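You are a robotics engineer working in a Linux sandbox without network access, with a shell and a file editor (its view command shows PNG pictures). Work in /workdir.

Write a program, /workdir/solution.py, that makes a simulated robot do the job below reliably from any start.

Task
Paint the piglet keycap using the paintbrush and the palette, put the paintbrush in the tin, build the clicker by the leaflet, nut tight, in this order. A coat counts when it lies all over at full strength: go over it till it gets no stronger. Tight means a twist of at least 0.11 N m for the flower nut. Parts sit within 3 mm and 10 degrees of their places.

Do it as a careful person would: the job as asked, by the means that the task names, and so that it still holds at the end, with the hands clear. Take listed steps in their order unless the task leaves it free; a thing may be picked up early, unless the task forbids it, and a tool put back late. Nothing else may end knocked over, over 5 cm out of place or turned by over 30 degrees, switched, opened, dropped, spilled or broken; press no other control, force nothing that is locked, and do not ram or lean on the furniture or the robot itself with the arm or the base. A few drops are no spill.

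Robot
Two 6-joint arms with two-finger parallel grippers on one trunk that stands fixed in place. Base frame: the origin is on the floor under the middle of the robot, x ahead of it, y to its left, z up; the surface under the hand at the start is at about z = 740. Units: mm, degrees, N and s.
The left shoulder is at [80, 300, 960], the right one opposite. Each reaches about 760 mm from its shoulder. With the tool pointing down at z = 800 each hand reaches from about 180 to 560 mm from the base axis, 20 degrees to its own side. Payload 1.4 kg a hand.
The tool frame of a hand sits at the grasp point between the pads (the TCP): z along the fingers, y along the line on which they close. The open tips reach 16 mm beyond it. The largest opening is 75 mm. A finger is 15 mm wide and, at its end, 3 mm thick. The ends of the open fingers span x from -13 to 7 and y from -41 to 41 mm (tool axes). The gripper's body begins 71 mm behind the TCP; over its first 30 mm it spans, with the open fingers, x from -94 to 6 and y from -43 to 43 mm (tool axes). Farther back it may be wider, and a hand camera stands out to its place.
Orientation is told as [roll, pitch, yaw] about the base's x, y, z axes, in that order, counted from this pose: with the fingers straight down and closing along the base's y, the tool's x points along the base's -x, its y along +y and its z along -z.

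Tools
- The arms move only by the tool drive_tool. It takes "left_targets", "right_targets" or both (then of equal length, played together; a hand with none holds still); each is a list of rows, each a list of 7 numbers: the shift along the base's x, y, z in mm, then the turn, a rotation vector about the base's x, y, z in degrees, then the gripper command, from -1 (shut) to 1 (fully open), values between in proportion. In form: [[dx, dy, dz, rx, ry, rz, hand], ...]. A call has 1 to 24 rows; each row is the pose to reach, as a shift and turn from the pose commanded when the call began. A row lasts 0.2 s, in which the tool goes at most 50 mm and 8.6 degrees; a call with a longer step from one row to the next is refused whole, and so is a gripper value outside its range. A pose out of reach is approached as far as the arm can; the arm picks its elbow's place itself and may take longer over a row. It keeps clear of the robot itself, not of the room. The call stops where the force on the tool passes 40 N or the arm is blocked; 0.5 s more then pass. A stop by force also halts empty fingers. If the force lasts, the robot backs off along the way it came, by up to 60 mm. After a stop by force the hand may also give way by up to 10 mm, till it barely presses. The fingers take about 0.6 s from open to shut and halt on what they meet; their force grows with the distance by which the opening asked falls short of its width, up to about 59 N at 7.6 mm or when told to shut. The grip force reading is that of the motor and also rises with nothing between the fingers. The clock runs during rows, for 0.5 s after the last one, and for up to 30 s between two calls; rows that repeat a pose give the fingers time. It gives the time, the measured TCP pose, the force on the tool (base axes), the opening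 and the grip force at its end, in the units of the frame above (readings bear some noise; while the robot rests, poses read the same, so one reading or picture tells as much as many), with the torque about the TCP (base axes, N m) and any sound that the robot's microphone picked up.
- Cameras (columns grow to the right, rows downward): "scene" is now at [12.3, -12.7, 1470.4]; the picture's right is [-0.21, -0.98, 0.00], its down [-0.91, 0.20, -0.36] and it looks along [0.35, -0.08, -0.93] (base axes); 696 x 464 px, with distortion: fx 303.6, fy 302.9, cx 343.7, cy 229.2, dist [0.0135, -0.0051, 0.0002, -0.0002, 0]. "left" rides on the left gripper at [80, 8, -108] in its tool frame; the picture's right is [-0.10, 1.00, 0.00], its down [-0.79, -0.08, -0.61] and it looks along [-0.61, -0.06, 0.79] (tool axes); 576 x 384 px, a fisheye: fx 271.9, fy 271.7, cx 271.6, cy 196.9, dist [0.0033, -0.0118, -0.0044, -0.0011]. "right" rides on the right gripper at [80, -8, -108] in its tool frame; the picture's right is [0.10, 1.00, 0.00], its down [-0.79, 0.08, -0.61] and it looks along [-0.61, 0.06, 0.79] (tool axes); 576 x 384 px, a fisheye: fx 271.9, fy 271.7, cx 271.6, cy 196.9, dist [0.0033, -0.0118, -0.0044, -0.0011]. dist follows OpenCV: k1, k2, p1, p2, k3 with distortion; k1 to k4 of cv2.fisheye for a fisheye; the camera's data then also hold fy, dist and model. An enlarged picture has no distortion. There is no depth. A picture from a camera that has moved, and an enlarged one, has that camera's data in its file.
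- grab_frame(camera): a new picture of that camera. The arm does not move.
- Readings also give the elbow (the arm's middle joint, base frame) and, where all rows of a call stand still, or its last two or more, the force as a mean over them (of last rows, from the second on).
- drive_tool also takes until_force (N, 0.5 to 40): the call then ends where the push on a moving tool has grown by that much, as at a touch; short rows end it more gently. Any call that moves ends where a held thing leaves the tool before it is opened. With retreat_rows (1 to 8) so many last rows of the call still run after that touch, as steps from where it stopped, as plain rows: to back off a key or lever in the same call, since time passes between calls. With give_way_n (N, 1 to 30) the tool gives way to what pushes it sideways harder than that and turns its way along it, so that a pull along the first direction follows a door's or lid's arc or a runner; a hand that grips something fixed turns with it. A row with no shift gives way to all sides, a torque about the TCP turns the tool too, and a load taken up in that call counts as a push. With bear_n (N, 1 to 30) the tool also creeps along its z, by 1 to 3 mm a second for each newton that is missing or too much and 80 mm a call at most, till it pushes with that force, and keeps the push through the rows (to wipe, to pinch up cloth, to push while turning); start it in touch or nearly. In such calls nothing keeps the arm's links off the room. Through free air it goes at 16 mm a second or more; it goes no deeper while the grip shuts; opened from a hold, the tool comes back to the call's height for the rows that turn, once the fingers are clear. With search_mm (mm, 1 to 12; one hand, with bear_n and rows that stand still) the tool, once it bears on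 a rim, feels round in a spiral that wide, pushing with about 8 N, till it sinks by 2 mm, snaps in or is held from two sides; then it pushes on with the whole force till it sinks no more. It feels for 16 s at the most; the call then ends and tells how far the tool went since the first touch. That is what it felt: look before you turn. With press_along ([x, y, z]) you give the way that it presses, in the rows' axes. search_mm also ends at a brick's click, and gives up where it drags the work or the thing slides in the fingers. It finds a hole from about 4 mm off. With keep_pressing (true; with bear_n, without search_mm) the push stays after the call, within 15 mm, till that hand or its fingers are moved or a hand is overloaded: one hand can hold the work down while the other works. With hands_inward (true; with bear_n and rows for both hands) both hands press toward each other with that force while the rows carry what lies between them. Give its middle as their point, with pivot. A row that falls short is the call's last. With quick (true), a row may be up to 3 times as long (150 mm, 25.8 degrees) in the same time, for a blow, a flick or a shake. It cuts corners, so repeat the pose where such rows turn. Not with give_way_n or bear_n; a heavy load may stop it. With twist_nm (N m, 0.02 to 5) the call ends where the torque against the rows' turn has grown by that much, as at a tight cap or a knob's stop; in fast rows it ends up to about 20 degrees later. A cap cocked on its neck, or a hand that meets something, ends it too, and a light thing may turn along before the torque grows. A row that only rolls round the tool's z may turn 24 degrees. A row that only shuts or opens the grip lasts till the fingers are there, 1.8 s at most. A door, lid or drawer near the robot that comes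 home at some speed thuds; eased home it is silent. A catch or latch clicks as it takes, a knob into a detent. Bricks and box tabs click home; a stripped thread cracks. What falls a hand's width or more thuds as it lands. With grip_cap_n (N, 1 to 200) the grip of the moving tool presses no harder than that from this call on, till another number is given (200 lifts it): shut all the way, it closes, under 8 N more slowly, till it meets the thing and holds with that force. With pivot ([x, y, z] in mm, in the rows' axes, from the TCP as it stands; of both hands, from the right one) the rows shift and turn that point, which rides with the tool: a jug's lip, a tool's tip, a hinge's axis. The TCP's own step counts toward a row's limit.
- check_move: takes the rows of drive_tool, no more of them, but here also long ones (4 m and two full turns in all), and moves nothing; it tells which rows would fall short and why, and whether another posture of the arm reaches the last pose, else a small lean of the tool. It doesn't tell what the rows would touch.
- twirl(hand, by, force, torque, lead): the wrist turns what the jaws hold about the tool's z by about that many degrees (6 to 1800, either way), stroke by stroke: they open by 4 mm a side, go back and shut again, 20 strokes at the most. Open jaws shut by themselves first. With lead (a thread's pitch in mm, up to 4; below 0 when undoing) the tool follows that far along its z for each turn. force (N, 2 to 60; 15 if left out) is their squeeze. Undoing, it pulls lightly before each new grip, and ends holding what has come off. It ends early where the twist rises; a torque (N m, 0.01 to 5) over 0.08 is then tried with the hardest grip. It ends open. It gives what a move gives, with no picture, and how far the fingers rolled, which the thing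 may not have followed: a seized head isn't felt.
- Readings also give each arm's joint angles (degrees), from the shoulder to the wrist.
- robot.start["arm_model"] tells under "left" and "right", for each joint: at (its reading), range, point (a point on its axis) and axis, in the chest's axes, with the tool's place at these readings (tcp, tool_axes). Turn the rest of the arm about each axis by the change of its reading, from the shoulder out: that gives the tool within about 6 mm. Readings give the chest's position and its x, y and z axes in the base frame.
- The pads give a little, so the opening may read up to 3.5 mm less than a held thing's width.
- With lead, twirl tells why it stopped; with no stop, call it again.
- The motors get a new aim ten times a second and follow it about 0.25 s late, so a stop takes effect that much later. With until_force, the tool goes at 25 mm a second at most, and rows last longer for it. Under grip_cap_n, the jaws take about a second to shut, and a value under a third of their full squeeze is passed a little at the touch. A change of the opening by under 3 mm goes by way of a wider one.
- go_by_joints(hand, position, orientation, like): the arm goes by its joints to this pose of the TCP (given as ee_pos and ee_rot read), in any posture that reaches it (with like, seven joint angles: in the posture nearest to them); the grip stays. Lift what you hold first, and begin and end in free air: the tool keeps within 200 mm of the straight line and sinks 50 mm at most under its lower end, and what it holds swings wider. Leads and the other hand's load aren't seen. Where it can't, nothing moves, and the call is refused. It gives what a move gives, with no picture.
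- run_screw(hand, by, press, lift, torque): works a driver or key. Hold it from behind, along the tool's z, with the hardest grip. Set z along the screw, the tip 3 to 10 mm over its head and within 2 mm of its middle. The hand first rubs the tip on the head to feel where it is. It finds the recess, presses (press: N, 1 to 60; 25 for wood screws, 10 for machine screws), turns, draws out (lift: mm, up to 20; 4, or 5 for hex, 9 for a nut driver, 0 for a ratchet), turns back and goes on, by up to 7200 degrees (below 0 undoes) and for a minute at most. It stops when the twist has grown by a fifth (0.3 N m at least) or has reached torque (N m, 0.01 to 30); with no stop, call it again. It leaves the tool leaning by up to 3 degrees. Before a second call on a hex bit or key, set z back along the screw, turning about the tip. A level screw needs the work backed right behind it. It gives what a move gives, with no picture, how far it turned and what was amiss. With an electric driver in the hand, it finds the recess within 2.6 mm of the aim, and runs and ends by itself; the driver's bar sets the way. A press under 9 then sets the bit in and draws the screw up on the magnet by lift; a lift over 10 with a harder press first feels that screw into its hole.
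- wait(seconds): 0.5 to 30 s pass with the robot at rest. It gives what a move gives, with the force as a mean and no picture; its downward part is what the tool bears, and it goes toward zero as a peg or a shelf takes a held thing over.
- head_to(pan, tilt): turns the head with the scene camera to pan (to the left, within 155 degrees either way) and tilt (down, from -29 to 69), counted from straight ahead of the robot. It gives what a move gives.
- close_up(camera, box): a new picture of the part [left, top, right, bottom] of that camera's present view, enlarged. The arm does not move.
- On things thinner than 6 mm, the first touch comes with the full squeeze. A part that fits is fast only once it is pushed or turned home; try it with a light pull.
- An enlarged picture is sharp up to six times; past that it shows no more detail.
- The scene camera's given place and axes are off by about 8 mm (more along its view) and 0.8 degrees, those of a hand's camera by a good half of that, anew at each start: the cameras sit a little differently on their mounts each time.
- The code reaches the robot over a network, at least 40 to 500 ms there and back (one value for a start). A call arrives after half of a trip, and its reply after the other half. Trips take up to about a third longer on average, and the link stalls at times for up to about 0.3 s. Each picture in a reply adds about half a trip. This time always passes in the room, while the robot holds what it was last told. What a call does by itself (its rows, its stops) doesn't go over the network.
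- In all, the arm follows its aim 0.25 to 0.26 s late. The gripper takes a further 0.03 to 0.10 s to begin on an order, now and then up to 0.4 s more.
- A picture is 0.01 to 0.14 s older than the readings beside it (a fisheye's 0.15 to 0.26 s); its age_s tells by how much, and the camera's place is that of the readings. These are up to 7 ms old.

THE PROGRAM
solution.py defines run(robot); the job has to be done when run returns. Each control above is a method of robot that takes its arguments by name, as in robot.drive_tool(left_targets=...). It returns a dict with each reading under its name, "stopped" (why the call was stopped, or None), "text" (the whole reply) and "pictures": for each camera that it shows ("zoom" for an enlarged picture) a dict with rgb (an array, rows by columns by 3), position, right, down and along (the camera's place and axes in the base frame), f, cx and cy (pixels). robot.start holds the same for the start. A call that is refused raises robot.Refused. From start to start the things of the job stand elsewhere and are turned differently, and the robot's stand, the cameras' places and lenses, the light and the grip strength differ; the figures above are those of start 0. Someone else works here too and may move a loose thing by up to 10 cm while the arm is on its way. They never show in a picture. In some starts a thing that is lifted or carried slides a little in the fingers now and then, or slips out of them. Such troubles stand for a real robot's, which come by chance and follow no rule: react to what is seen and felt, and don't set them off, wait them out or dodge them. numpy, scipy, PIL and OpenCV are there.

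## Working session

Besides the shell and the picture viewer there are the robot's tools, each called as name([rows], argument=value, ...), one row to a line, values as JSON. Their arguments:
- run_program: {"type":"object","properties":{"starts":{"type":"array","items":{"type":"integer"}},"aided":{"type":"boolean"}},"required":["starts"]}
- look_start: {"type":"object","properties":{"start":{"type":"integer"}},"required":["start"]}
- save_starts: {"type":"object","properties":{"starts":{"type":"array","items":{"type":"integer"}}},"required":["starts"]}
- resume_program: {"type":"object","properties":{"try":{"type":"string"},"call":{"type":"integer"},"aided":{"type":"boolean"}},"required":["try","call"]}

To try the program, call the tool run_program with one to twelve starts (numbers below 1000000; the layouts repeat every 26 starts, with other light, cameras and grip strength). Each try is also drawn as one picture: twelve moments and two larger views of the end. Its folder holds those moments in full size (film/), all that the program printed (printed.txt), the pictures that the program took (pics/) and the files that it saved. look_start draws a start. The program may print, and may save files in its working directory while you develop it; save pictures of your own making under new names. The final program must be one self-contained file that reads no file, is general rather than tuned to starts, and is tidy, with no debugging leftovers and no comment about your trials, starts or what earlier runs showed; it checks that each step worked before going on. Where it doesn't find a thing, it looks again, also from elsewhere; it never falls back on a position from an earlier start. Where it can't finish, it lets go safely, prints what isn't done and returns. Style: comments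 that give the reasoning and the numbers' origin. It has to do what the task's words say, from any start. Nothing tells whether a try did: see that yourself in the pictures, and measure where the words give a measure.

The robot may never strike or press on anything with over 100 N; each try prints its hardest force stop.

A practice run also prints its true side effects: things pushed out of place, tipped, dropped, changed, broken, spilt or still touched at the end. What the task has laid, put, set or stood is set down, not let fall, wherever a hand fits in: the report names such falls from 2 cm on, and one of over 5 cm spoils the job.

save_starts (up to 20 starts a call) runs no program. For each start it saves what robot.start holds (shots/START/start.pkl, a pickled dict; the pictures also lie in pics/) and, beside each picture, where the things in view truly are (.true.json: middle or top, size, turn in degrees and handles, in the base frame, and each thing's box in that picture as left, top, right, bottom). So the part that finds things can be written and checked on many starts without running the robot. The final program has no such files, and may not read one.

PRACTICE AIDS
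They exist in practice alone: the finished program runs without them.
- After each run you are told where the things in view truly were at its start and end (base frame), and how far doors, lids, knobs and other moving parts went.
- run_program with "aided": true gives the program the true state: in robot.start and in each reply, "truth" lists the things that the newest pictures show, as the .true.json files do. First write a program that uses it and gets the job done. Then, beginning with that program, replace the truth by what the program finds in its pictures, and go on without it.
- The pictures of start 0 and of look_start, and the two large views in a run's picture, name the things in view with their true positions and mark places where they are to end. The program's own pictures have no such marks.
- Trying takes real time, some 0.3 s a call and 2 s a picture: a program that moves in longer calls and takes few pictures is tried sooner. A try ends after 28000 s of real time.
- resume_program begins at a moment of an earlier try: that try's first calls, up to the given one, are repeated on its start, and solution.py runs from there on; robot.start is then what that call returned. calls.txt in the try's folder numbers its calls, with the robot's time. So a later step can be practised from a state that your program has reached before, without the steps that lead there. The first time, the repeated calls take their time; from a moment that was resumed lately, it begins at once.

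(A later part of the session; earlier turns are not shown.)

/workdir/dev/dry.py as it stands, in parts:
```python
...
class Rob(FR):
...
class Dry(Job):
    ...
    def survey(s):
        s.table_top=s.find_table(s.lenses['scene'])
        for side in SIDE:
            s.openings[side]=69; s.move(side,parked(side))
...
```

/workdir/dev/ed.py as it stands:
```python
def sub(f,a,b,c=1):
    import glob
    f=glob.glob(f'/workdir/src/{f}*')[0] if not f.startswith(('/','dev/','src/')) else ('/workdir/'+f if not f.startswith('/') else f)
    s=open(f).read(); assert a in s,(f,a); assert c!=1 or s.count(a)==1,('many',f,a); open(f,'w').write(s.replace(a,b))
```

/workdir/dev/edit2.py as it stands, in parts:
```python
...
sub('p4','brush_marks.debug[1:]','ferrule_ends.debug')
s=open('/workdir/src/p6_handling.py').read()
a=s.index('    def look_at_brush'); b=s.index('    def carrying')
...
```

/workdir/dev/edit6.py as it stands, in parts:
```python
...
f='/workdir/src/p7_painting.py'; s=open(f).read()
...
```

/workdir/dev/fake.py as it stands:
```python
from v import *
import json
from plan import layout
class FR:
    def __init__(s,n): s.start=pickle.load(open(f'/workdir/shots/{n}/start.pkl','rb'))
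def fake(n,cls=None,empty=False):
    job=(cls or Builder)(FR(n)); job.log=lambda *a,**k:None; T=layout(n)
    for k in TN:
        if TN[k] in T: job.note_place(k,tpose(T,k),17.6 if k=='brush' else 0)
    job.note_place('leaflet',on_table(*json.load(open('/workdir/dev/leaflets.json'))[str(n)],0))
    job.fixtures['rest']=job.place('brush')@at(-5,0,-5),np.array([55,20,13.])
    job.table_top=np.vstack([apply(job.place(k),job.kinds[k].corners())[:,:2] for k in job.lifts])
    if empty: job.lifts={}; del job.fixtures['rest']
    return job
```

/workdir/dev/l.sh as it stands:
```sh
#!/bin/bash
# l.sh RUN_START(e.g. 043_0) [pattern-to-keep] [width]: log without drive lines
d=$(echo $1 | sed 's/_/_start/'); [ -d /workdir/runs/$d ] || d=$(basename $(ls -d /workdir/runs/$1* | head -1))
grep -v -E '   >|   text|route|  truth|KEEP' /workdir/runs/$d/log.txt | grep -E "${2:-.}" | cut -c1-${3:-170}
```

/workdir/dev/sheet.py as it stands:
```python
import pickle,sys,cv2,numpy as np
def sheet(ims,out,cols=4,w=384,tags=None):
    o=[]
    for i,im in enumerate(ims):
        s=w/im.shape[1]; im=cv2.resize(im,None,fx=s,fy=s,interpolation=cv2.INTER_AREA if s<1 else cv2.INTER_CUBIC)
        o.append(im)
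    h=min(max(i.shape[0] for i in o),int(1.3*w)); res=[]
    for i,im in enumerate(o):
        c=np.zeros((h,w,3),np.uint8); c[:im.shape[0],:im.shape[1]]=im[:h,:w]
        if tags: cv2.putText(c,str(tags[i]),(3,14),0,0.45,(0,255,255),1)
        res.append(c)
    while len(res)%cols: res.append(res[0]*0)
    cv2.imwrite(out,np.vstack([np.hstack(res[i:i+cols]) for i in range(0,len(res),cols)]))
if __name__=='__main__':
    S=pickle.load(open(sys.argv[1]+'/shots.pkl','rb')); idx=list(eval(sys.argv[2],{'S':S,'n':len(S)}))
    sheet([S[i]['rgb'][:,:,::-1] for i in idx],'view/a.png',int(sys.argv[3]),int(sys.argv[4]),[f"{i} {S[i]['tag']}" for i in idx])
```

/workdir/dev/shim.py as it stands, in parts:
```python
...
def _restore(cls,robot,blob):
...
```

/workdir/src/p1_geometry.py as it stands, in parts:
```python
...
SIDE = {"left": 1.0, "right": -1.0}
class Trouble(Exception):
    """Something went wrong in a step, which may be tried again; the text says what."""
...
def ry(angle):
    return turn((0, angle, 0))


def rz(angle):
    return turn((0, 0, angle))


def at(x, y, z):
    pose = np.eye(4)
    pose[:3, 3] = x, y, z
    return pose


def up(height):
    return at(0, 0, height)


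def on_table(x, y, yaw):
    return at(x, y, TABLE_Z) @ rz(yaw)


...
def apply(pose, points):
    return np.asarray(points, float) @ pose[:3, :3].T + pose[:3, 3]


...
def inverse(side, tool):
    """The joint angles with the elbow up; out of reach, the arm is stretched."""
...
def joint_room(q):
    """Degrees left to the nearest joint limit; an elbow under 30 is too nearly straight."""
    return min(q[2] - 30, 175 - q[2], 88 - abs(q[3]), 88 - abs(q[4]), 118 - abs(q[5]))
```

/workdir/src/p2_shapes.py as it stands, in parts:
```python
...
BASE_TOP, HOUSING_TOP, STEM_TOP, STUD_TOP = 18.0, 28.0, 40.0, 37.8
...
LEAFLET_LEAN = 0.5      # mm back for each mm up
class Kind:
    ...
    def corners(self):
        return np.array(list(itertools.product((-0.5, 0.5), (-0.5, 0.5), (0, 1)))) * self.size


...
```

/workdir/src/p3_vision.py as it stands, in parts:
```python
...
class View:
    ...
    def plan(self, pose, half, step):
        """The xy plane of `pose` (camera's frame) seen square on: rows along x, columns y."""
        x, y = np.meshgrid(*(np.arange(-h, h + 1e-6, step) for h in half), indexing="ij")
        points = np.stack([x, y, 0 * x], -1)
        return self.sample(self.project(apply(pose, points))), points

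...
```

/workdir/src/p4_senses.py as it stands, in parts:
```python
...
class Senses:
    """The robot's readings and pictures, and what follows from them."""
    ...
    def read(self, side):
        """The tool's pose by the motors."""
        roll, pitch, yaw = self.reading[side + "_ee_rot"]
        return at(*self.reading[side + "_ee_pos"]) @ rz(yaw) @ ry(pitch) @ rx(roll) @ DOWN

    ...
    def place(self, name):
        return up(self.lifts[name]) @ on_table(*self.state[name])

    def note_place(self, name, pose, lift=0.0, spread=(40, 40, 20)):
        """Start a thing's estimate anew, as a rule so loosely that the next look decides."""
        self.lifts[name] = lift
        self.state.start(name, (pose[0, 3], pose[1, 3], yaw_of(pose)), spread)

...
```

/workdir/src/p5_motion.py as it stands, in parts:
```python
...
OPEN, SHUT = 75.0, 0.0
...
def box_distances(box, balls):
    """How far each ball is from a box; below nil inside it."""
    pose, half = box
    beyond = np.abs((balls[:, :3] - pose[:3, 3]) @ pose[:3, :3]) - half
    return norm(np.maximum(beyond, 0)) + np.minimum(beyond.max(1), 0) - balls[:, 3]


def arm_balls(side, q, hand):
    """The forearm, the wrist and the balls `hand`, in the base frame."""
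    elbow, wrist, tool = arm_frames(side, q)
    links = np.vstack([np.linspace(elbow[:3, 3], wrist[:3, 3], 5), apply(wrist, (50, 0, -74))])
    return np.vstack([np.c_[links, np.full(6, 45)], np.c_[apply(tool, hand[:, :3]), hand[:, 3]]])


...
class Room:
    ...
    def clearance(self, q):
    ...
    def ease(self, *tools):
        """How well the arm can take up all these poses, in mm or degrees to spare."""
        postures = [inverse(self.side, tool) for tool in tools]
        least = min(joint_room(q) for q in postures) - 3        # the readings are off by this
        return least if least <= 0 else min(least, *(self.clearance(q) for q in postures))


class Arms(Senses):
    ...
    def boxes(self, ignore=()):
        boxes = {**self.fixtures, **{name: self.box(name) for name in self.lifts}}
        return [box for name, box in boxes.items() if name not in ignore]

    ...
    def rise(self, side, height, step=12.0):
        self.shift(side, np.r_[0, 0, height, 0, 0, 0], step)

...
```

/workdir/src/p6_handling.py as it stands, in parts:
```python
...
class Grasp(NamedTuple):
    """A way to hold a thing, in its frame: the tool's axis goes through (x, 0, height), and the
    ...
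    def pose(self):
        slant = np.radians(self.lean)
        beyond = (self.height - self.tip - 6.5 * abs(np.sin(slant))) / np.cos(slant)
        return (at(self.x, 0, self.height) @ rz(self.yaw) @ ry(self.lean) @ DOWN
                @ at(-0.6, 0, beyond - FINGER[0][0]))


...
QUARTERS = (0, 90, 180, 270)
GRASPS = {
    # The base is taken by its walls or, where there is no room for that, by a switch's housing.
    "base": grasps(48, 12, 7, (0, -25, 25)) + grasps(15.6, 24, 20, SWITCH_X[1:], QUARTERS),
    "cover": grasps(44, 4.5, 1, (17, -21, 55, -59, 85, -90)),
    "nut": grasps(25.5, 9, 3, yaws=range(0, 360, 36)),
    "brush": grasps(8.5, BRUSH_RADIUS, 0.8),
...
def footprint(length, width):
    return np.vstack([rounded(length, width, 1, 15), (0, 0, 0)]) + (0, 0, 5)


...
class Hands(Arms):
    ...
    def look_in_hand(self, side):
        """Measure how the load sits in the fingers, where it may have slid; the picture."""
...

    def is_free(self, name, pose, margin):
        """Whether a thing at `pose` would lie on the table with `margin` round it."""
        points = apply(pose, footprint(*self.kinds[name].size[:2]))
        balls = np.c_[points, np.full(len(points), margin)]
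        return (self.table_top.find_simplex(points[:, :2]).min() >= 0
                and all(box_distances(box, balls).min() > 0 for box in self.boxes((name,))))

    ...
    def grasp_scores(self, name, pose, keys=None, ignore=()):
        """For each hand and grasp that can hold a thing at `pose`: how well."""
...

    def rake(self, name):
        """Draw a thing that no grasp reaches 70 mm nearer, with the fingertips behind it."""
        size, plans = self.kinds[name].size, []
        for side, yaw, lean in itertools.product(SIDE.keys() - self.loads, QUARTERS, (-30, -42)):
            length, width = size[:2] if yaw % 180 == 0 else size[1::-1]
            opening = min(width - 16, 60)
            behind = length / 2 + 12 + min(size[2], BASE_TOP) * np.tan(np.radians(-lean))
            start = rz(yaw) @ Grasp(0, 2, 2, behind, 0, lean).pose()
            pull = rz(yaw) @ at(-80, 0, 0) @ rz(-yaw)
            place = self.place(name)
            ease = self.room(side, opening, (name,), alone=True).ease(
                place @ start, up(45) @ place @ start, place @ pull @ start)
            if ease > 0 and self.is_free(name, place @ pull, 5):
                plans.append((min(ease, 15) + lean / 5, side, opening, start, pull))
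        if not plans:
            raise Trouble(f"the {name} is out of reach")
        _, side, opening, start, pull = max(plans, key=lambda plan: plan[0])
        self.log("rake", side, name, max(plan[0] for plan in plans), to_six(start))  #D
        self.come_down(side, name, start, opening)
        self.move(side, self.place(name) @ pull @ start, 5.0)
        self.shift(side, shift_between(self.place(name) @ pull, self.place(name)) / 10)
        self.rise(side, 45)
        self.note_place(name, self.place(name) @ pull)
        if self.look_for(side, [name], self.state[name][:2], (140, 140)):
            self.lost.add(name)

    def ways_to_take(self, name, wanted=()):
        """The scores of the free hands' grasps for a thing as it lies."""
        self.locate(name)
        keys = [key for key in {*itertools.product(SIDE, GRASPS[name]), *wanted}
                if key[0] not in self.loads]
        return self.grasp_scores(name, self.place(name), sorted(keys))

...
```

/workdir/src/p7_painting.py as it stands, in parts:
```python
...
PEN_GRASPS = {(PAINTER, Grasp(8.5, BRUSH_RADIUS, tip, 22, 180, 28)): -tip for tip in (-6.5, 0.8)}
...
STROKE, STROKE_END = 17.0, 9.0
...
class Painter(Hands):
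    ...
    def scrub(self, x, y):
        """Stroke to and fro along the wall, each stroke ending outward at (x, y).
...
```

```bash
cd /workdir; ls runs | tail -2; dev/l.sh 050_5 'scrub|coat|TROUBLE|dipped|STEP|END' 130 | head -120
```

```text
049_start5
050_start5
[0 64] STEP paint the piglet's first wall 
[27 114] dipped at [-30.89   0.32   6.8 ] 
[40 140] scrub 0 5 cmd [ 6.  7. -3.] tip [5.25 3.71 3.18] tuft [1.75 5.75] 
[43 147] scrub 0 -5 cmd [ 2.65 -8.57 -2.93] tip [ 3.8  -5.61  3.81] tuft [ 0.5  -1.75] 
[46 154] scrub 0.00 9.00 cmd [ 4.68 10.22 -2.57] tip [4.59 7.77 3.56] tuft [1.   9.75] 
[47 154] coat [ 1 56 63 34] [ -1  69 141  63] 0 
[50 162] scrub 0.00 -9.00 cmd [  2.1  -13.79  -2.29] tip [  3.7  -11.19   4.16] tuft [ 0.75 -7.25] 
[51 162] coat [ 35 154 146  36] [ 42 156 141  63] 0 
[54 169] scrub 0.00 9.00 cmd [ 3.83  9.6  -2.28] tip [3.34 7.89 3.26] tuft [-0.5  10.12] 
[55 169] coat [ 36 154 145  60] [ 43 155 143 121] 0 
[58 176] scrub 0.00 -9.00 cmd [  1.67 -14.51  -2.11] tip [  2.41 -12.61   4.52] tuft [-1.25 -8.75] 
[59 176] coat [ 50 155 146  61] [ 43 155 142 121] 1 
[62 184] scrub -2.00 9.00 cmd [ 2.43  8.9  -2.4 ] tip [2.82 3.91 3.4 ] tuft [-0.75  5.75] 
[63 184] coat [ 49 154 144 134] [ 42 154 142 120] 0 
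[66 191] scrub 0.00 -9.00 cmd [  2.3  -14.28  -1.69] tip [  2.77 -13.27   4.41] tuft [-0.75 -9.5 ] 
[67 191] coat [ 63 154 144 135] [ 57 156 141 122] 1 
[70 198] scrub 0.00 -9.00 cmd [  2.82 -13.98  -1.61] tip [  3.14 -12.03   4.36] tuft [-0.5 -8.5] 
[71 198] coat [140 153 144 135] [ 58 155 142 118] 0 
[74 206] scrub 2.00 -9.00 cmd [  5.17 -14.15  -1.63] tip [  6.93 -13.22   4.46] tuft [ 3.25 -9.5 ] 
[75 206] coat [138 154 144 136] [ 75 157 142 119] 0 
[78 213] scrub 2.00 -9.00 cmd [  4.3  -13.85  -1.56] tip [  3.23 -12.6    4.29] tuft [-0.5 -9. ] 
[79 213] coat [141 154 144 135] [169 157 143 121] 0 
[82 221] scrub 0.00 9.00 cmd [ 4.05 10.09 -2.56] tip [3.35 5.23 3.82] tuft [-1.    7.25] 
[83 221] coat [140 154 144 134] [170 155 143 120] 1 
[86 228] scrub 0.00 -9.00 cmd [  4.25 -13.68  -1.53] tip [  4.07 -11.1    4.55] tuft [ 0.75 -7.5 ] 
[87 228] coat [140 155 145 134] [170 157 142 121] 2 
[88 230] STEP paint the piglet's second wall 
[115 284] dipped at [-29.26   0.25   6.9 ] 
[127 309] scrub 0 5 cmd [ 4.6   6.55 -2.22] tip [2.85 4.73 2.73] tuft [-2.25  8.  ] 
[130 316] scrub 0 -5 cmd [  4.17 -10.5   -1.89] tip [ 5.44 -9.78  3.69] tuft [ 1.25 -4.75] 
[133 323] scrub 0.00 9.00 cmd [ 5.93  8.72 -3.23] tip [4.83 5.01 2.45] tuft [0.   7.88] 
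[134 323] coat [  1  55 149  48] [  0  60 148  55] 0 
[137 330] scrub 0.00 -9.00 cmd [  3.3  -14.48  -2.35] tip [  2.1  -11.56   3.41] tuft [-2.5 -7. ] 
[138 330] coat [ 26  71 149  48] [ 30  78 149  55] 0 
[141 338] scrub 0.00 9.00 cmd [ 6.43  8.92 -3.58] tip [3.89 6.45 2.63] tuft [-1.25  9.75] 
[142 338] coat [ 26  70 148 141] [ 31 179 150 127] 0 
[145 345] scrub 0.00 -9.00 cmd [  5.3  -15.25  -2.46] tip [  6.23 -12.25   3.76] tuft [ 1.75 -7.62] 
[146 345] coat [ 40 153 148 141] [ 47 180 148 128] 0 
[149 352] scrub 0.00 -9.00 cmd [  4.08 -15.73  -2.29] tip [  3.38 -12.91   3.68] tuft [-1.25 -9.25] 
[150 352] coat [ 54 153 150 142] [ 47 180 149 128] 1 
[153 360] scrub 0.00 -9.00 cmd [  4.95 -15.58  -2.31] tip [  5.3  -12.58   3.56] tuft [ 0.75 -8.75] 
[154 360] coat [ 67 154 149 142] [ 64 182 150 128] 0 
[157 367] scrub 0.00 -9.00 cmd [  4.43 -15.67  -2.42] tip [  3.22 -11.63   3.71] tuft [-1.5 -7.5] 
[158 367] coat [ 68 153 148 141] [ 83 180 150 128] 0 
[161 374] scrub 0.00 -9.00 cmd [  5.48 -16.19  -2.32] tip [  5.93 -13.82   3.61] tuft [ 1.25 -9.75] 
[162 374] coat [151 152 148 142] [ 83 179 149 127] 0 
[165 382] scrub 2.00 -9.00 cmd [  6.6  -15.74  -2.37] tip [  6.76 -13.28   3.91] tuft [ 2.25 -9.38] 
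[166 382] coat [151 153 148 141] [193 180 152 129] 0 
[169 389] scrub 0.00 9.00 cmd [ 7.05  8.29 -3.25] tip [5.85 6.08 2.91] tuft [1.   8.75] 
[170 389] coat [151 153 148 139] [193 180 150 127] 1 
[173 397] scrub 0.00 -9.00 cmd [  4.23 -15.49  -2.08] tip [  4.34 -11.81   3.83] tuft [-0.25 -8.  ] 
[174 397] coat [151 152 149 140] [192 181 149 128] 2 
[175 399] END real 352.93
```

```bash
cd /workdir/dev; cat > edit8.py <<'EOF'
from ed import sub
sub('p7','''            self.scrub(2.0 * (upper - lower), way * (STROKE_END + min(idle // 2, 2)))
''','''            self.scrub(2.0 * (upper - lower), STROKE_ENDS[way] + way * min(idle // 2, 2))
''')
sub('p7','STROKE, STROKE_END = 17.0, 9.0','STROKE, STROKE_ENDS = 17.0, {-1: -10.0, 1: 9.0}')
sub('p7','.max() > 0.015 else','.max() > 0.01 else')
EOF
PYTHONPATH=. python3 edit8.py; grep KEEP ../runs/043_start15/log.txt; cat dry.py; cat > u17.py <<'EOF'
from v import *
exec(open('/workdir/dev/shim.py').read().split('_real_run')[0])
Senses.log=lambda s,*a,**k:print(*a)
import base64
def load(f):
    class R: start={'left_ee_pos':[290,530,930],'left_ee_rot':[0,0,45],'right_ee_pos':[290,-530,930],'right_ee_rot':[0,0,-45],'left_grip_width':70,'right_grip_width':70}
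    return _restore(Job,R,base64.b64encode(open(f,'rb').read()))
if __name__=='__main__':
    j=load('/workdir/runs/043_start15/keep_8.pkl')
    for n in j.lifts: print(n,j.state[n])
    print(j.table_top.points)
    for nm,p in (('cover',on_table(668,341,-80)),):
        j.note_place(nm,p); size=j.kinds[nm].size
        for side, yaw, lean in itertools.product(['left'], QUARTERS, (-30, -42,-55)):
            length, width = size[:2] if yaw % 180 == 0 else size[1::-1]
            opening = min(width - 16, 60)
            behind = length / 2 + 12 + min(size[2], BASE_TOP) * np.tan(np.radians(-lean))
            start = rz(yaw) @ Grasp(0, 2, 2, behind, 0, lean).pose()
            pull = rz(yaw) @ at(-80, 0, 0) @ rz(-yaw)
            room=j.room(side, opening, (nm,), alone=True)
            print(side,yaw,lean,[round(room.ease(t),1) for t in (p@start,up(45)@p@start,p@pull@start)],inverse(side,p@start),j.is_free(nm,p@pull,5))
EOF
OMP_NUM_THREADS=1 python3 u17.py
```

```text
[14 4] KEEP 17 call 14
[32 35] KEEP 16 call 32
[52 58] KEEP 15 call 52
[127 245] KEEP 14 call 127
[198 428] KEEP 13 call 198
[256 568] KEEP 12 call 256
[327 762] KEEP 11 call 327
[338 781] KEEP 10 call 338
[345 792] KEEP 9 call 345
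[363 824] KEEP 8 call 363
from fake import *
import copy,traceback
class Rob(FR):
    class Refused(Exception): pass
    def __init__(s,n):
        FR.__init__(s,n); s.r={k:v for k,v in s.start.items() if k!='pictures'}; s.calls=0; s.rows=0; s.job=None; s.want=0; s.turned=0
    def drive_tool(s,**k):
        s.calls+=1; s.r=dict(s.r); s.r['text']='snap'; s.r['stopped']=None
        for side in SIDE:
            rows=k.get(side+'_targets')
            if rows is None: continue
            R=np.array(rows); s.rows+=len(R)
            if len(R)>24: raise Exception('too many rows')
            P=s.job.read(side); prev=P
            for row in R:
                Q=turn(row[3:6])@P; Q[:3,3]=P[:3,3]+row[:3]; d=shift_between(prev,Q); prev=Q
                if norm(d[:3])>50 or norm(d[3:])>8.6: raise Exception(f'long row {d}')
            M=(Q@inv(DOWN)); s.r[side+'_ee_pos']=Q[:3,3].copy()
            s.r[side+'_ee_rot']=np.degrees([np.arctan2(M[2,1],M[2,2]),-np.arcsin(M[2,0]),np.arctan2(M[1,0],M[0,0])])
            w=(R[-1,6]+1)*37.5
            if w>0: s.r[side+'_grip_width']=w
            elif s.r[side+'_grip_width']>s.want-.7 and side not in s.job.loads and not norm(R[:,:6]).any(): s.r[side+'_grip_width']=s.want-.7
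            s.r[side+'_ft_torque']=[0,0,0]
            if 'twist_nm' in k:
                s.turned+=1; s.r[side+'_ft_torque']=[0,0,.4*(s.turned>2)]
        return s.r
    def head_to(s,**k): return s.r
class Dry(Job):
    def log(s,*a,**k):
        if a[0] in SHOW: s.notes.append(' '.join(f'{x:.0f}' if isinstance(x,float) else str(np.round(x).astype(int).tolist()) if isinstance(x,np.ndarray) else str(x) for x in a))
        if a[0]=='route' and a[-1] is not None and a[-1]<0: s.notes.append(f'route {a[1]} {a[-1]:.0f}')
    def survey(s):
        s.table_top=s.find_table(s.lenses['scene'])
        for side in SIDE:
            s.openings[side]=69; s.move(side,parked(side))
    def look_at(s,*a): return True
    def look_for(s,*a,**k): return []
    def look_in_hand(s,*a): return True
    def find_fingers(s,*a): return True
    def grip(s,side,name,grasp): s.robot.want=grasp.width; s.log('grip',side[0],name,tuple(grasp)[3:],float(s.grasp_scores(name,s.place(name),[(side,grasp)]).get((side,grasp),-99))); Job.grip(s,side,name,grasp)
    def tints(s): return np.full((2,4),0. if s.bare_tint is None else .2)
    def tuft_end(s): return np.array([TUFT_END_X,0])
    def brush_is_in_tin(s): return True
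    def part_height(s): return 0
    def find_part(s,side,name,guess): return s.seat('nut',27) if s.robot.turned else guess if name!='nut' else s.seat('nut',33)
    def leave(s,name,h): s.release('left'); s.add_part(name)
SHOW=set(os.environ.get('SHOW','site,relay,TROUBLE').split(','))
def dry(n):
    r=Rob(n); job=Dry(r); r.job=job; job.notes=[]; f=fake(n)
    for k in f.lifts: job.note_place(k,f.place(k),f.lifts[k])
    if 'nut' not in f.lifts: job.note_place('nut',on_table(300,330,0))
    job.fixtures=f.fixtures; job.fixtures['wall']=job.place('leaflet')@at(300,0,0),np.array([100,900,900]); t=time.time(); ok=True
    for task,step in job.steps():
        try: step()
        except Trouble as e: job.notes.append(f'FAIL {task}: {e}'); ok=False; break
        except Exception: job.notes.append(traceback.format_exc()[-900:]); ok=False; break
    print(n,'OK' if ok else 'BAD',r.calls,r.rows,f'{time.time()-t:.0f}s',' | '.join(job.notes),flush=True)
    return job
if __name__=='__main__':
    from multiprocessing import Pool
    def one(n): dry(n)
    with Pool(2) as p: p.map(one,[int(a) for a in sys.argv[1:]] or range(26),1)
cover [628.02 352.24 -79.58]
leaflet [645.72   2.91  -0.46]
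tin [ 376.36 -271.19   81.45]
palette [ 558.23 -192.38   70.18]
nut [399.4  317.47  46.79]
hen [ 386.61  170.51 -123.49]
panda [332.23 232.14 -84.31]
cow [ 548.04  174.09 -157.53]
piglet [341.39 439.46 -45.2 ]
base [359.23  41.39 105.35]
[[ 666.16 -206.93]
 [ 664.81  213.06]
 [ 615.24  460.25]
 [ 540.    470.  ]
 [ 485.    475.  ]
 [ 315.    475.  ]
 [ 303.53  241.52]
 [ 317.37 -393.18]
 [ 386.71 -402.78]]
left 0 -30 [np.float64(-19.2), np.float64(-19.2), np.float64(-19.2)] [ -2.41  86.27  13.76  72.9  -29.23 -75.75] False
left 0 -42 [np.float64(-19.2), np.float64(-19.2), np.float64(-19.2)] [  0.85  87.57  13.76  70.51 -41.35 -77.77] False
left 0 -55 [np.float64(-19.2), np.float64(-19.2), np.float64(-19.2)] [  4.03  89.85  13.76  67.94 -54.56 -79.67] False
left 90 -30 [np.float64(-19.2), np.float64(-19.2), np.float64(35.4)] [ 3.7  86.88 13.76 49.51  3.15  5.46] True
left 90 -42 [np.float64(18.1), np.float64(16.2), np.float64(21.1)] [ 3.3  71.02 51.07 16.11  4.48  4.99] True
left 90 -55 [np.float64(-10.8), np.float64(34.2), np.float64(-10.8)] [  2.86  64.02  74.76 -13.58   5.84   4.11] True
left 180 -30 [np.float64(-19.2), np.float64(-19.2), np.float64(-19.2)] [10.27 86.18 13.76 79.9  30.   89.69] False
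left 180 -42 [np.float64(-19.2), np.float64(-19.2), np.float64(-19.2)] [ 6.9  87.54 13.76 81.48 41.92 94.16] False
left 180 -55 [np.float64(-19.2), np.float64(-19.2), np.float64(-19.2)] [  3.68  89.86  13.76  85.3   54.51 100.92] False
left 270 -30 [np.float64(-59.8), np.float64(-59.8), np.float64(-60.4)] [   4.01   87.39   13.76  108.71   -2.99 -174.81] False
left 270 -42 [np.float64(-60.8), np.float64(-60.8), np.float64(-61.2)] [   4.33   89.46   13.76  118.64   -3.79 -175.78] False
left 270 -55 [np.float64(-61.9), np.float64(-61.9), np.float64(-62.2)] [   4.61   92.28   13.76  128.84   -4.41 -176.9 ] False
```

```bash
cd /workdir/dev; cat fake.py; cat > u18.py <<'EOF'
from dry import *
def mkjob(n):
    r=Rob(n); job=Dry(r); r.job=job; job.notes=[]; f=fake(n)
    for k in f.lifts: job.note_place(k,f.place(k),f.lifts[k])
    job.fixtures=f.fixtures; job.fixtures['wall']=job.place('leaflet')@at(300,0,0),np.array([100,900,900]); job.survey(); return job
if __name__=='__main__':
  for n in range(26):
    j=mkjob(n); out=[]
    for k in j.lifts:
        if k in GRASPS:
            sc=j.ways_to_take(k,PEN_GRASPS if k=='brush' else ())
            if k=='brush': sc={a:b for a,b in sc.items() if a in PEN_GRASPS}
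            m=max(sc.values(),default=-99)
            if m<0: out.append(f'{k} {np.round(j.state[k])} {m:.0f}')
    print(n,np.round(j.state['leaflet']),out)
EOF
OMP_NUM_THREADS=1 python3 u18.py
```

```text
from v import *
import json
from plan import layout
class FR:
    def __init__(s,n): s.start=pickle.load(open(f'/workdir/shots/{n}/start.pkl','rb'))
def fake(n,cls=None,empty=False):
    job=(cls or Builder)(FR(n)); job.log=lambda *a,**k:None; T=layout(n)
    for k in TN:
        if TN[k] in T: job.note_place(k,tpose(T,k),17.6 if k=='brush' else 0)
    job.note_place('leaflet',on_table(*json.load(open('/workdir/dev/leaflets.json'))[str(n)],0))
    job.fixtures['rest']=job.place('brush')@at(-5,0,-5),np.array([55,20,13.])
    job.table_top=np.vstack([apply(job.place(k),job.kinds[k].corners())[:,:2] for k in job.lifts])
    if empty: job.lifts={}; del job.fixtures['rest']
    return job
0 [486. -49.   0.] []
1 [ 529. -104.    0.] []
2 [ 574. -173.    0.] []
3 [586. -83.   0.] []
4 [448. -14.   0.] []
5 [ 508. -101.    0.] []
6 [ 643. -137.    0.] ['brush [ 463. -365.  111.] -4']
7 [ 527. -136.    0.] []
8 [532.  58.   0.] []
9 [595.  28.   0.] ['cover [539. 100. -95.] -4']
10 [ 485. -103.    0.] []
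11 [532. -29.   0.] []
12 [ 526. -110.    0.] []
13 [ 568. -134.    0.] ['cow [581. 114. 165.] -99']
14 [513. 141.   0.] []
15 [649.  10.   0.] ['cover [617. 365. -79.] -99']
16 [562.  61.   0.] []
17 [529. -29.   0.] []
18 [530. -75.   0.] []
19 [ 534. -100.    0.] []
20 [481. -11.   0.] []
21 [631.  94.   0.] []
22 [577. -71.   0.] ['cow [524.   1.  -9.] -5']
23 [580. -74.   0.] []
24 [652. -86.   0.] []
25 [544. -14.   0.] []
```

```bash
cd /workdir/dev; cat > u19.py <<'EOF'
from u18 import *
j=mkjob(13); p=j.place('cow'); room=j.room('left',47,('cow',),alone=True)
for side in SIDE:
  room=j.room(side,47,('cow',),alone=True)
  for g in GRASPS['cow']:
    t=p@g.pose(); q=inverse(side,t)
    if joint_room(q)>0:
        b=arm_balls(side,q,room.hand); d=[box_distances(bx,b) for bx in room.boxes]; k=np.argmin([x.min() for x in d])
        print(side,g.yaw,g.lean,q,round(joint_room(q),1),round(room.clearance(q),1),room.boxes[k][0][:3,3],b[d[k].argmin()])
for n in j.lifts: print(n,j.state[n])
EOF
OMP_NUM_THREADS=1 python3 u19.py; ls ../shots/13 ../shots/13/pics; cp ../shots/13/pics/*scene.png ../view/a.png
```

```text
left 180 -30 [-20.12  56.79  74.19  19.12   2.56   4.44] 44.2 -15.3 [ 678.91 -134.    850.01] [605.97  72.71 830.69   9.92]
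left 180 -42 [-20.52  50.27  93.52  -5.66   3.69   4.11] 63.5 -4.1 [ 678.91 -134.    850.01] [576.51  87.34 779.22   3.41]
base [504. -63. -65.]
cover [438. 276.  -2.]
nut [384. 207. -99.]
brush [ 450. -326.   88.]
tin [ 307. -325.  -95.]
palette [ 580. -438. -155.]
hen [327. 196.  30.]
cow [581. 114. 165.]
panda [322.  -2. -95.]
piglet [323. -64.  90.]
leaflet [ 568. -134.    0.]
../shots/13:
pics
start.pkl

../shots/13/pics:
000_left.json
000_left.png
000_left.true.json
000_right.json
000_right.png
000_right.true.json
000_scene.json
000_scene.png
000_scene.true.json
```

View /workdir/view/a.png

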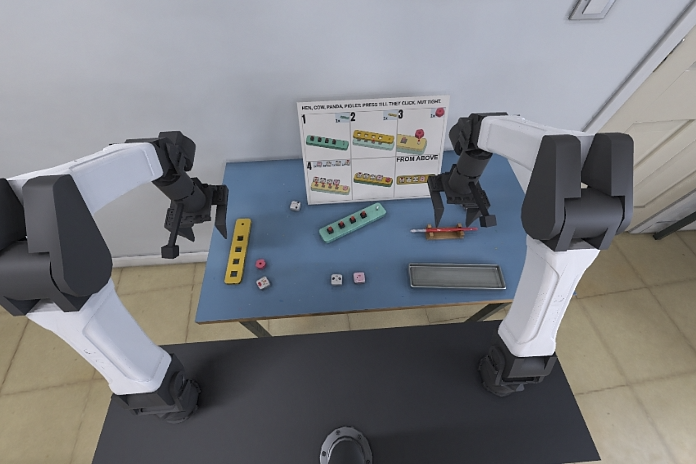

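```bash
cd /workdir/dev; cat > edit9.py <<'EOF'
from ed import sub
f='/workdir/src/p6_handling.py'; s=open(f).read()
a=s.index('    def rake(self, name):'); b=s.index('        self.log("rake"')
s=s[:a]+'''    def rake_plans(self, name):
        """Ways to draw a thing nearer with the fingertips behind it: a score, the hand, its
        opening, and the tool's first pose and the pull in the thing's frame."""
        kind, place = self.kinds[name], self.place(name)
        for side, yaw, lean, way in itertools.product(
                sorted(SIDE.keys() - self.loads), QUARTERS if kind.size[0] > 100 else
                range(0, 360, 30), (-15, -30, -42, -50), (80, 50)):
            length, width, height = np.ptp(apply(rz(-yaw), kind.corners()), axis=0)
            opening = min(width / 3, 60)
            behind = length / 2 + 9 + min(height, BASE_TOP) * np.tan(np.radians(-lean))
            start = rz(yaw) @ Grasp(0, 2, 2, behind, 0, lean).pose()
            pull = rz(yaw) @ at(-way, 0, 0) @ rz(-yaw)
            ease = self.room(side, opening, (name,), alone=True).ease(
                place @ start, up(45) @ place @ start, place @ pull @ start)
            if ease > 0 and self.is_free(name, place @ pull, 3, overhang=True):
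                after = max(self.grasp_scores(name, place @ pull).values(), default=-20)
                yield min(ease, 10) + lean / 10 + after, side, opening, start, pull

    def rake(self, name):
        """Draw a thing that no grasp reaches to where one does."""
        plans = list(self.rake_plans(name))
        if not plans:
            raise Trouble(f"the {name} is out of reach")
        _, side, opening, start, pull = max(plans, key=lambda plan: plan[0])
'''+s[b:]
open(f,'w').write(s)
sub('p6','''    def is_free(self, name, pose, margin):
        """Whether a thing at `pose` would lie on the table with `margin` round it."""
        points = apply(pose, footprint(*self.kinds[name].size[:2]))
        balls = np.c_[points, np.full(len(points), margin)]
        return (self.table_top.find_simplex(points[:, :2]).min() >= 0
''','''    def is_free(self, name, pose, margin, overhang=False):
        """Whether a thing at `pose` would lie on the table with `margin` round it."""
        points = apply(pose, footprint(*self.kinds[name].size[:2]))
        balls = np.c_[points, np.full(len(points), margin)]
        return (self.table_top.find_simplex(points[-1 if overhang else 0:, :2]).min() >= 0
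''')
EOF
PYTHONPATH=. python3 edit9.py; cat > u20.py <<'EOF'
from u18 import *
def one(n):
    rng=np.random.default_rng(n); j=mkjob(n); out=[]; tot=rk=0
    for k in list(j.lifts):
        if k not in GRASPS or k=='brush': continue
        p0=j.place(k)
        for t in range(8):
            a=rng.uniform(0,7); r=rng.uniform(30,100)*(t>0); p=at(r*np.cos(a),r*np.sin(a),0)@p0
            j.note_place(k,p0)
            if t and not j.is_free(k,p,8,True): continue
            j.note_place(k,p); tot+=1
            if not j.ways_to_take(k):
                rk+=1; pl=list(j.rake_plans(k)); b=max(pl,key=lambda x:x[0]) if pl else None
                if b is None or b[0]<-8 or t==0: out.append(f'{k}{t} {np.round(j.state[k])} {None if b is None else round(b[0])}')
        j.note_place(k,p0)
    print(n,tot,rk,np.round(j.state['leaflet'][:2]),out,flush=True)
from multiprocessing import Pool
with Pool(2) as p: p.map(one,range(26),1)
EOF
time OMP_NUM_THREADS=1 python3 u20.py
```

```text
0 34 0 [486. -49.] []
1 41 0 [ 529. -104.] []
3 31 0 [586. -83.] []
2 47 0 [ 574. -173.] []
4 29 0 [448. -14.] []
6 32 0 [ 643. -137.] []
5 37 0 [ 508. -101.] []
8 36 0 [532.  58.] []
7 40 0 [ 527. -136.] []
9 36 0 [595.  28.] []
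10 32 1 [ 485. -103.] []
11 45 0 [532. -29.] []
13 30 1 [ 568. -134.] ['cow0 [581. 114. 165.] None']
12 38 0 [ 526. -110.] []
14 27 0 [513. 141.] []
15 43 3 [649.  10.] ['cover0 [617. 365. -79.] 17']
16 33 0 [562.  61.] []
18 35 0 [530. -75.] []
17 47 0 [529. -29.] []
19 31 0 [ 534. -100.] []
20 36 0 [481. -11.] []
21 43 0 [631.  94.] []
22 31 0 [577. -71.] []
23 32 0 [580. -74.] []
24 35 0 [652. -86.] []
25 35 0 [544. -14.] []
real	0m28.829s
user	0m54.670s
sys	0m0.497s
```

```bash
cd /workdir/dev; cat > edit10.py <<'EOF'
from ed import sub
sub('p5','''        self.lost = set()           # things to be searched for before they are used
''','''        self.lost = set()           # things to be searched for before they are used
        self.leaflet_margin = LEAFLET_MARGIN
''')
sub('p5','''        if name == "leaflet":       # with 12 mm to spare, since it is light and tips easily
            lean = np.degrees(np.arctan(LEAFLET_LEAN))
            return pose @ ry(lean) @ at(50, 0, 148), np.array([62.0, 222.0, 160.0])
''','''        if name == "leaflet":
            lean = np.degrees(np.arctan(LEAFLET_LEAN))
            return pose @ ry(lean) @ at(50, 0, 148), np.array([50, 210, 148]) + self.leaflet_margin
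''')
sub('p5','''OPEN, SHUT = 75.0, 0.0
''','''OPEN, SHUT = 75.0, 0.0
LEAFLET_MARGIN = 12.0       # it is light and tips easily
''')
sub('p6','''        if not plans:
            raise Trouble(f"the {name} is out of reach")
''','''        if not plans:
            self.leaflet_margin = max(self.leaflet_margin - 5, 2)       # it may be what is in the way
            raise Trouble(f"the {name} is out of reach")
''')
sub('p6','''        self.rise(side, 35, 8.0)
        self.look_in_hand(side)
''','''        self.rise(side, 35, 8.0)
        self.leaflet_margin = LEAFLET_MARGIN
        self.look_in_hand(side)
''')
EOF
PYTHONPATH=. python3 edit10.py; cd ..; for r in 043_start10 043_start21; do grep -A60 "STEP put the nut on" runs/$r/log.txt | grep -E "hover|height|truth (nut|base)|TROUBLE|in hand left nut|see left base|part " | cut -c1-200 | head -48; echo; done
```

```text
[385 810] in hand left nut 0.92 73 [ 0.1   0.38 -0.5  -0.32 -0.08 -0.12] [0.05 0.14 0.12 0.2  0.23 0.32] [ -3.95   0.22 -20.26   9.18  12.7   71.46] #147
[387 814] see left base share 0.61 seen 0.46 chi 4 [-2.04 -0.54 -1.88 -0.75  0.14  0.18] [0.29 0.36 0.57 0.41 0.49 0.28] #148
[389 815] in hand left nut 0.80 63 [-0.07  0.35  0.32  0.21  0.14  0.09] [0.06 0.17 0.13 0.21 0.22 0.34] [ -4.2    0.26 -19.84   9.28  12.97  71.55] #149
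[390 815] see left base share 0.69 seen 0.47 chi 10 [-1.18  0.62 -0.18 -0.57 -0.1   0.19] [0.2  0.26 0.4  0.37 0.36 0.22] #150
[394 823] hover nut [ -0.2   -0.06  41.35   0.01   0.16 120.08] 
[394 823]   truth nut [260.0, -161.0, 788.0] -74.00 1 [781.0, 796.0] | est 
[394 823]   truth base [306.0, -86.0, 759.0] -121.00 0 [740.0, 778.0] | est [ 299.44  -79.62 -119.59]
[396 826] in hand left nut 0.87 69 [ 0.    0.09  0.11 -0.   -0.03  0.05] [0.06 0.17 0.14 0.21 0.23 0.34] [ -4.24   0.28 -19.73   9.3   12.95  71.58] #151
[396 826] height [  0.09   0.37  37.64  -0.05  -0.33 120.13] 
[396 826]   truth nut [261.0, -162.0, 785.0] -74.00 0 [778.0, 792.0] | est 
[396 826]   truth base [306.0, -86.0, 759.0] -121.00 0 [740.0, 778.0] | est [ 299.44  -79.62 -119.59]
[396 826] TROUBLE put the nut on the nut has missed the stud 
[400 831] see left base share 0.69 seen 0.44 chi 5 [ 0.35 -1.01  0.54 -0.43  0.59  0.23] [0.19 0.33 0.51 0.41 0.36 0.23] #152
[402 832] in hand left nut 0.86 68 [ 0.01 -0.27 -0.27 -0.06  0.28  0.07] [0.05 0.16 0.13 0.2  0.24 0.35] [ -4.05   0.2  -20.06   9.08  13.16  71.68] #153
[403 832] see left base share 0.69 seen 0.46 chi 5 [ 0.85 -0.43 -0.34 -0.42 -0.12 -0.29] [0.18 0.3  0.45 0.36 0.36 0.24] #154
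[408 842] hover nut [ -0.19  -0.04  41.03   0.03  -0.06 119.98] 
[408 842]   truth nut [263.0, -160.0, 788.0] -73.00 1 [781.0, 795.0] | est 
[408 842]   truth base [306.0, -86.0, 759.0] -121.00 0 [740.0, 778.0] | est [ 300.21  -78.69 -119.4 ]
[410 845] in hand left nut 0.85 67 [-0.06  0.24  0.16  0.11 -0.35  0.  ] [0.06 0.17 0.13 0.21 0.22 0.33] [ -4.24   0.22 -19.85   9.39  12.93  71.63] #155
[410 845] height [  0.57   0.37  37.52   0.42  -0.39 119.98] 
[410 845]   truth nut [263.0, -161.0, 785.0] -73.00 1 [778.0, 792.0] | est 
[410 845]   truth base [306.0, -86.0, 759.0] -121.00 0 [740.0, 778.0] | est [ 300.21  -78.69 -119.4 ]
[410 845] TROUBLE put the nut on the nut has missed the stud 
[414 850] see left base share 0.63 seen 0.43 chi 2 [-0.1   0.01 -0.04 -0.24 -0.43 -0.19] [0.28 0.36 0.57 0.4  0.48 0.28] #156
[416 851] in hand left nut 0.91 72 [ 0.05 -0.12 -0.07 -0.06  0.18 -0.21] [0.06 0.17 0.14 0.21 0.23 0.35] [ -4.13   0.22 -19.96   9.2   13.07  71.44] #157
[417 851] see left base share 0.67 seen 0.46 chi 2 [-0.1   0.24 -0.02 -0.34  0.28  0.19] [0.2  0.27 0.41 0.36 0.36 0.22] #158
[420 858] hover nut [  0.06  -0.39  41.02   0.04   0.22 119.98] 
[420 858]   truth nut [262.0, -159.0, 788.0] -73.00 1 [781.0, 795.0] | est 
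[420 858]   truth base [306.0, -86.0, 759.0] -121.00 0 [740.0, 778.0] | est [ 299.72  -78.56 -119.48]
[422 860] in hand left nut 0.85 67 [-0.03  0.12  0.09  0.02 -0.12  0.09] [0.06 0.17 0.14 0.21 0.23 0.33] [ -4.22   0.23 -19.85   9.31  12.97  71.5 ] #159
[422 860] height [  0.98   1.3   37.69   0.14  -0.69 120.1 ] 
[422 860]   truth nut [263.0, -161.0, 785.0] -73.00 1 [778.0, 792.0] | est 
[422 860]   truth base [306.0, -86.0, 759.0] -121.00 0 [740.0, 778.0] | est [ 299.72  -78.56 -119.48]
[422 860] TROUBLE put the nut on the nut has missed the stud 
[426 865] see left base share 0.62 seen 0.43 chi 1 [-0.26 -0.28  0.13 -0.2  -0.21 -0.16] [0.29 0.35 0.57 0.4  0.49 0.29] #160
[428 866] in hand left nut 0.80 63 [0.02 0.07 0.1  0.07 0.15 0.15] [0.06 0.18 0.14 0.21 0.23 0.34] [ -4.25   0.27 -19.73   9.29  13.15  71.66] #161
[429 866] see left base share 0.67 seen 0.48 chi 1 [ 0.13 -0.16 -0.15 -0.24  0.3   0.24] [0.18 0.25 0.37 0.36 0.33 0.21] #162
[434 877] hover nut [ -0.24   0.19  42.34  -0.05  -0.07 120.07] 
[434 877]   truth nut [262.0, -160.0, 789.0] -74.00 1 [782.0, 796.0] | est 
[434 877]   truth base [306.0, -86.0, 759.0] -121.00 0 [740.0, 778.0] | est [ 299.72  -78.45 -119.54]
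[436 879] in hand left nut 0.89 70 [-0.   -0.11 -0.12 -0.2  -0.15 -0.05] [0.05 0.15 0.12 0.2  0.22 0.32] [ -4.18   0.23 -19.88   9.2   12.9   71.61] #163
[436 879] height [ -0.13  -0.18  33.07   0.01  -0.25 120.02] 
[436 879]   truth nut [262.0, -160.0, 780.0] -74.00 0 [773.0, 787.0] | est 
[436 879]   truth base [306.0, -87.0, 760.0] -121.00 0 [740.0, 779.0] | est [ 299.72  -78.45 -119.54]
[439 882] part left nut 0.94 98 [ -0.1    0.29   0.26   0.1   -0.58 -24.04] #164
[439 882]   truth nut [262.0, -160.0, 780.0] -74.00 0 [773.0, 787.0] | est 
[439 882]   truth base [306.0, -87.0, 759.0] -121.00 0 [740.0, 778.0] | est [ 299.72  -78.45 -119.54]
[439 882]   truth base [306.0, -87.0, 759.0] -121.00 0 [740.0, 778.0] | est [ 299.72  -78.45 -119.54]

[438 942] in hand left nut 0.93 69 [ 0.3  -0.37  0.21 -0.48 -0.47 -0.07] [0.06 0.1  0.11 0.25 0.32 0.32] [ -1.24   0.17 -18.15  -0.12  -0.71  71.92] #166
[440 946] see left base share 0.62 seen 0.75 chi 10 [ 2.19  0.75  0.84  1.56 -0.37  0.16] [0.34 0.33 0.46 0.58 0.29 0.16] #167
[442 948] in hand left nut 0.89 66 [ 0.1  -0.02  0.02  0.06 -0.55  0.68] [0.06 0.1  0.11 0.26 0.33 0.32] [ -1.17   0.26 -18.14   0.28  -1.15  72.62] #168
[443 948] see left base share 0.67 seen 0.71 chi 9 [ 1.21  0.15  0.56  1.17 -0.21  0.16] [0.35 0.31 0.43 0.54 0.26 0.16] #169
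[445 952] hover nut [ -0.07   0.02  41.51   0.03   0.01 -45.01] 
[445 952]   truth nut [376.0, 158.0, 788.0] 115.00 1 [781.0, 796.0] | est 
[445 952]   truth base [375.0, 74.0, 759.0] 89.00 0 [740.0, 778.0] | est [360.23  79.25  89.98]
[447 955] in hand left nut 0.84 61 [-0.03  0.04  0.01 -0.    0.27 -0.2 ] [0.06 0.1  0.11 0.24 0.35 0.3 ] [ -1.21   0.24 -18.13   0.12  -0.91  72.43] #170
[447 955] height [ -0.55  -0.33  37.66   0.14   0.26 -45.2 ] 
[447 955]   truth nut [376.0, 158.0, 785.0] 115.00 1 [778.0, 792.0] | est 
[447 955]   truth base [375.0, 74.0, 759.0] 89.00 0 [740.0, 778.0] | est [360.23  79.25  89.98]
[447 955] TROUBLE put the nut on the nut has missed the stud 
[451 960] see left base share 0.61 seen 0.76 chi 6 [-1.28  0.19 -0.73  0.51  0.09 -0.49] [0.48 0.25 0.57 0.47 0.29 0.15] #171
[453 962] in hand left nut 0.88 65 [-0.03 -0.11 -0.11 -0.2   0.18  0.06] [0.06 0.1  0.11 0.25 0.35 0.31] [ -1.11   0.17 -18.24  -0.17  -0.87  72.49] #172
[454 962] see left base share 0.70 seen 0.71 chi 1 [-0.15  0.11  0.34 -0.22 -0.15 -0.06] [0.3  0.22 0.41 0.43 0.25 0.15] #173
[455 964] hover nut [ -0.3    0.45  41.94  -0.2    0.16 -44.79] 
[455 964]   truth nut [376.0, 158.0, 789.0] 116.00 0 [782.0, 796.0] | est 
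[455 964]   truth base [375.0, 74.0, 759.0] 89.00 0 [740.0, 778.0] | est [360.39  80.11  90.41]
[457 967] in hand left nut 0.85 62 [ 0.1   0.18  0.2   0.3  -0.64  0.23] [0.07 0.1  0.12 0.26 0.35 0.32] [ -1.25   0.32 -18.04   0.49  -1.24  72.72] #174
[457 967] height [ -0.54  -0.19  33.31  -0.17  -0.66 -44.67] 
[457 967]   truth nut [376.0, 159.0, 780.0] 116.00 0 [773.0, 787.0] | est 
[457 967]   truth base [375.0, 74.0, 759.0] 89.00 0 [740.0, 778.0] | est [360.39  80.11  90.41]
[460 970] part left nut 0.89 93 [ 0.26  0.18  1.15  0.27 -0.04 27.01] #175
[460 970]   truth nut [376.0, 159.0, 780.0] 116.00 0 [773.0, 787.0] | est 
[460 970]   truth base [375.0, 74.0, 759.0] 89.00 0 [740.0, 778.0] | est [360.39  80.11  90.41]
[460 970]   truth base [375.0, 74.0, 759.0] 89.00 0 [740.0, 778.0] | est [360.39  80.11  90.41]
[473 996] see left base share 0.72 seen 0.45 chi 16 [ 0.84  2.73  0.51  2.03  0.2  -0.04] [0.21 0.25 0.54 0.43 0.41 0.2 ] #178
[474 996] part left nut 0.87 90 [-0.56  1.39  3.33  0.26 -0.33 27.35] #179
[474 996]   truth nut [376.0, 159.0, 780.0] 116.00 0 [773.0, 787.0] | est 
[474 996]   truth base [375.0, 74.0, 759.0] 89.00 0 [740.0, 778.0] | est [359.42  79.1   89.84]
```

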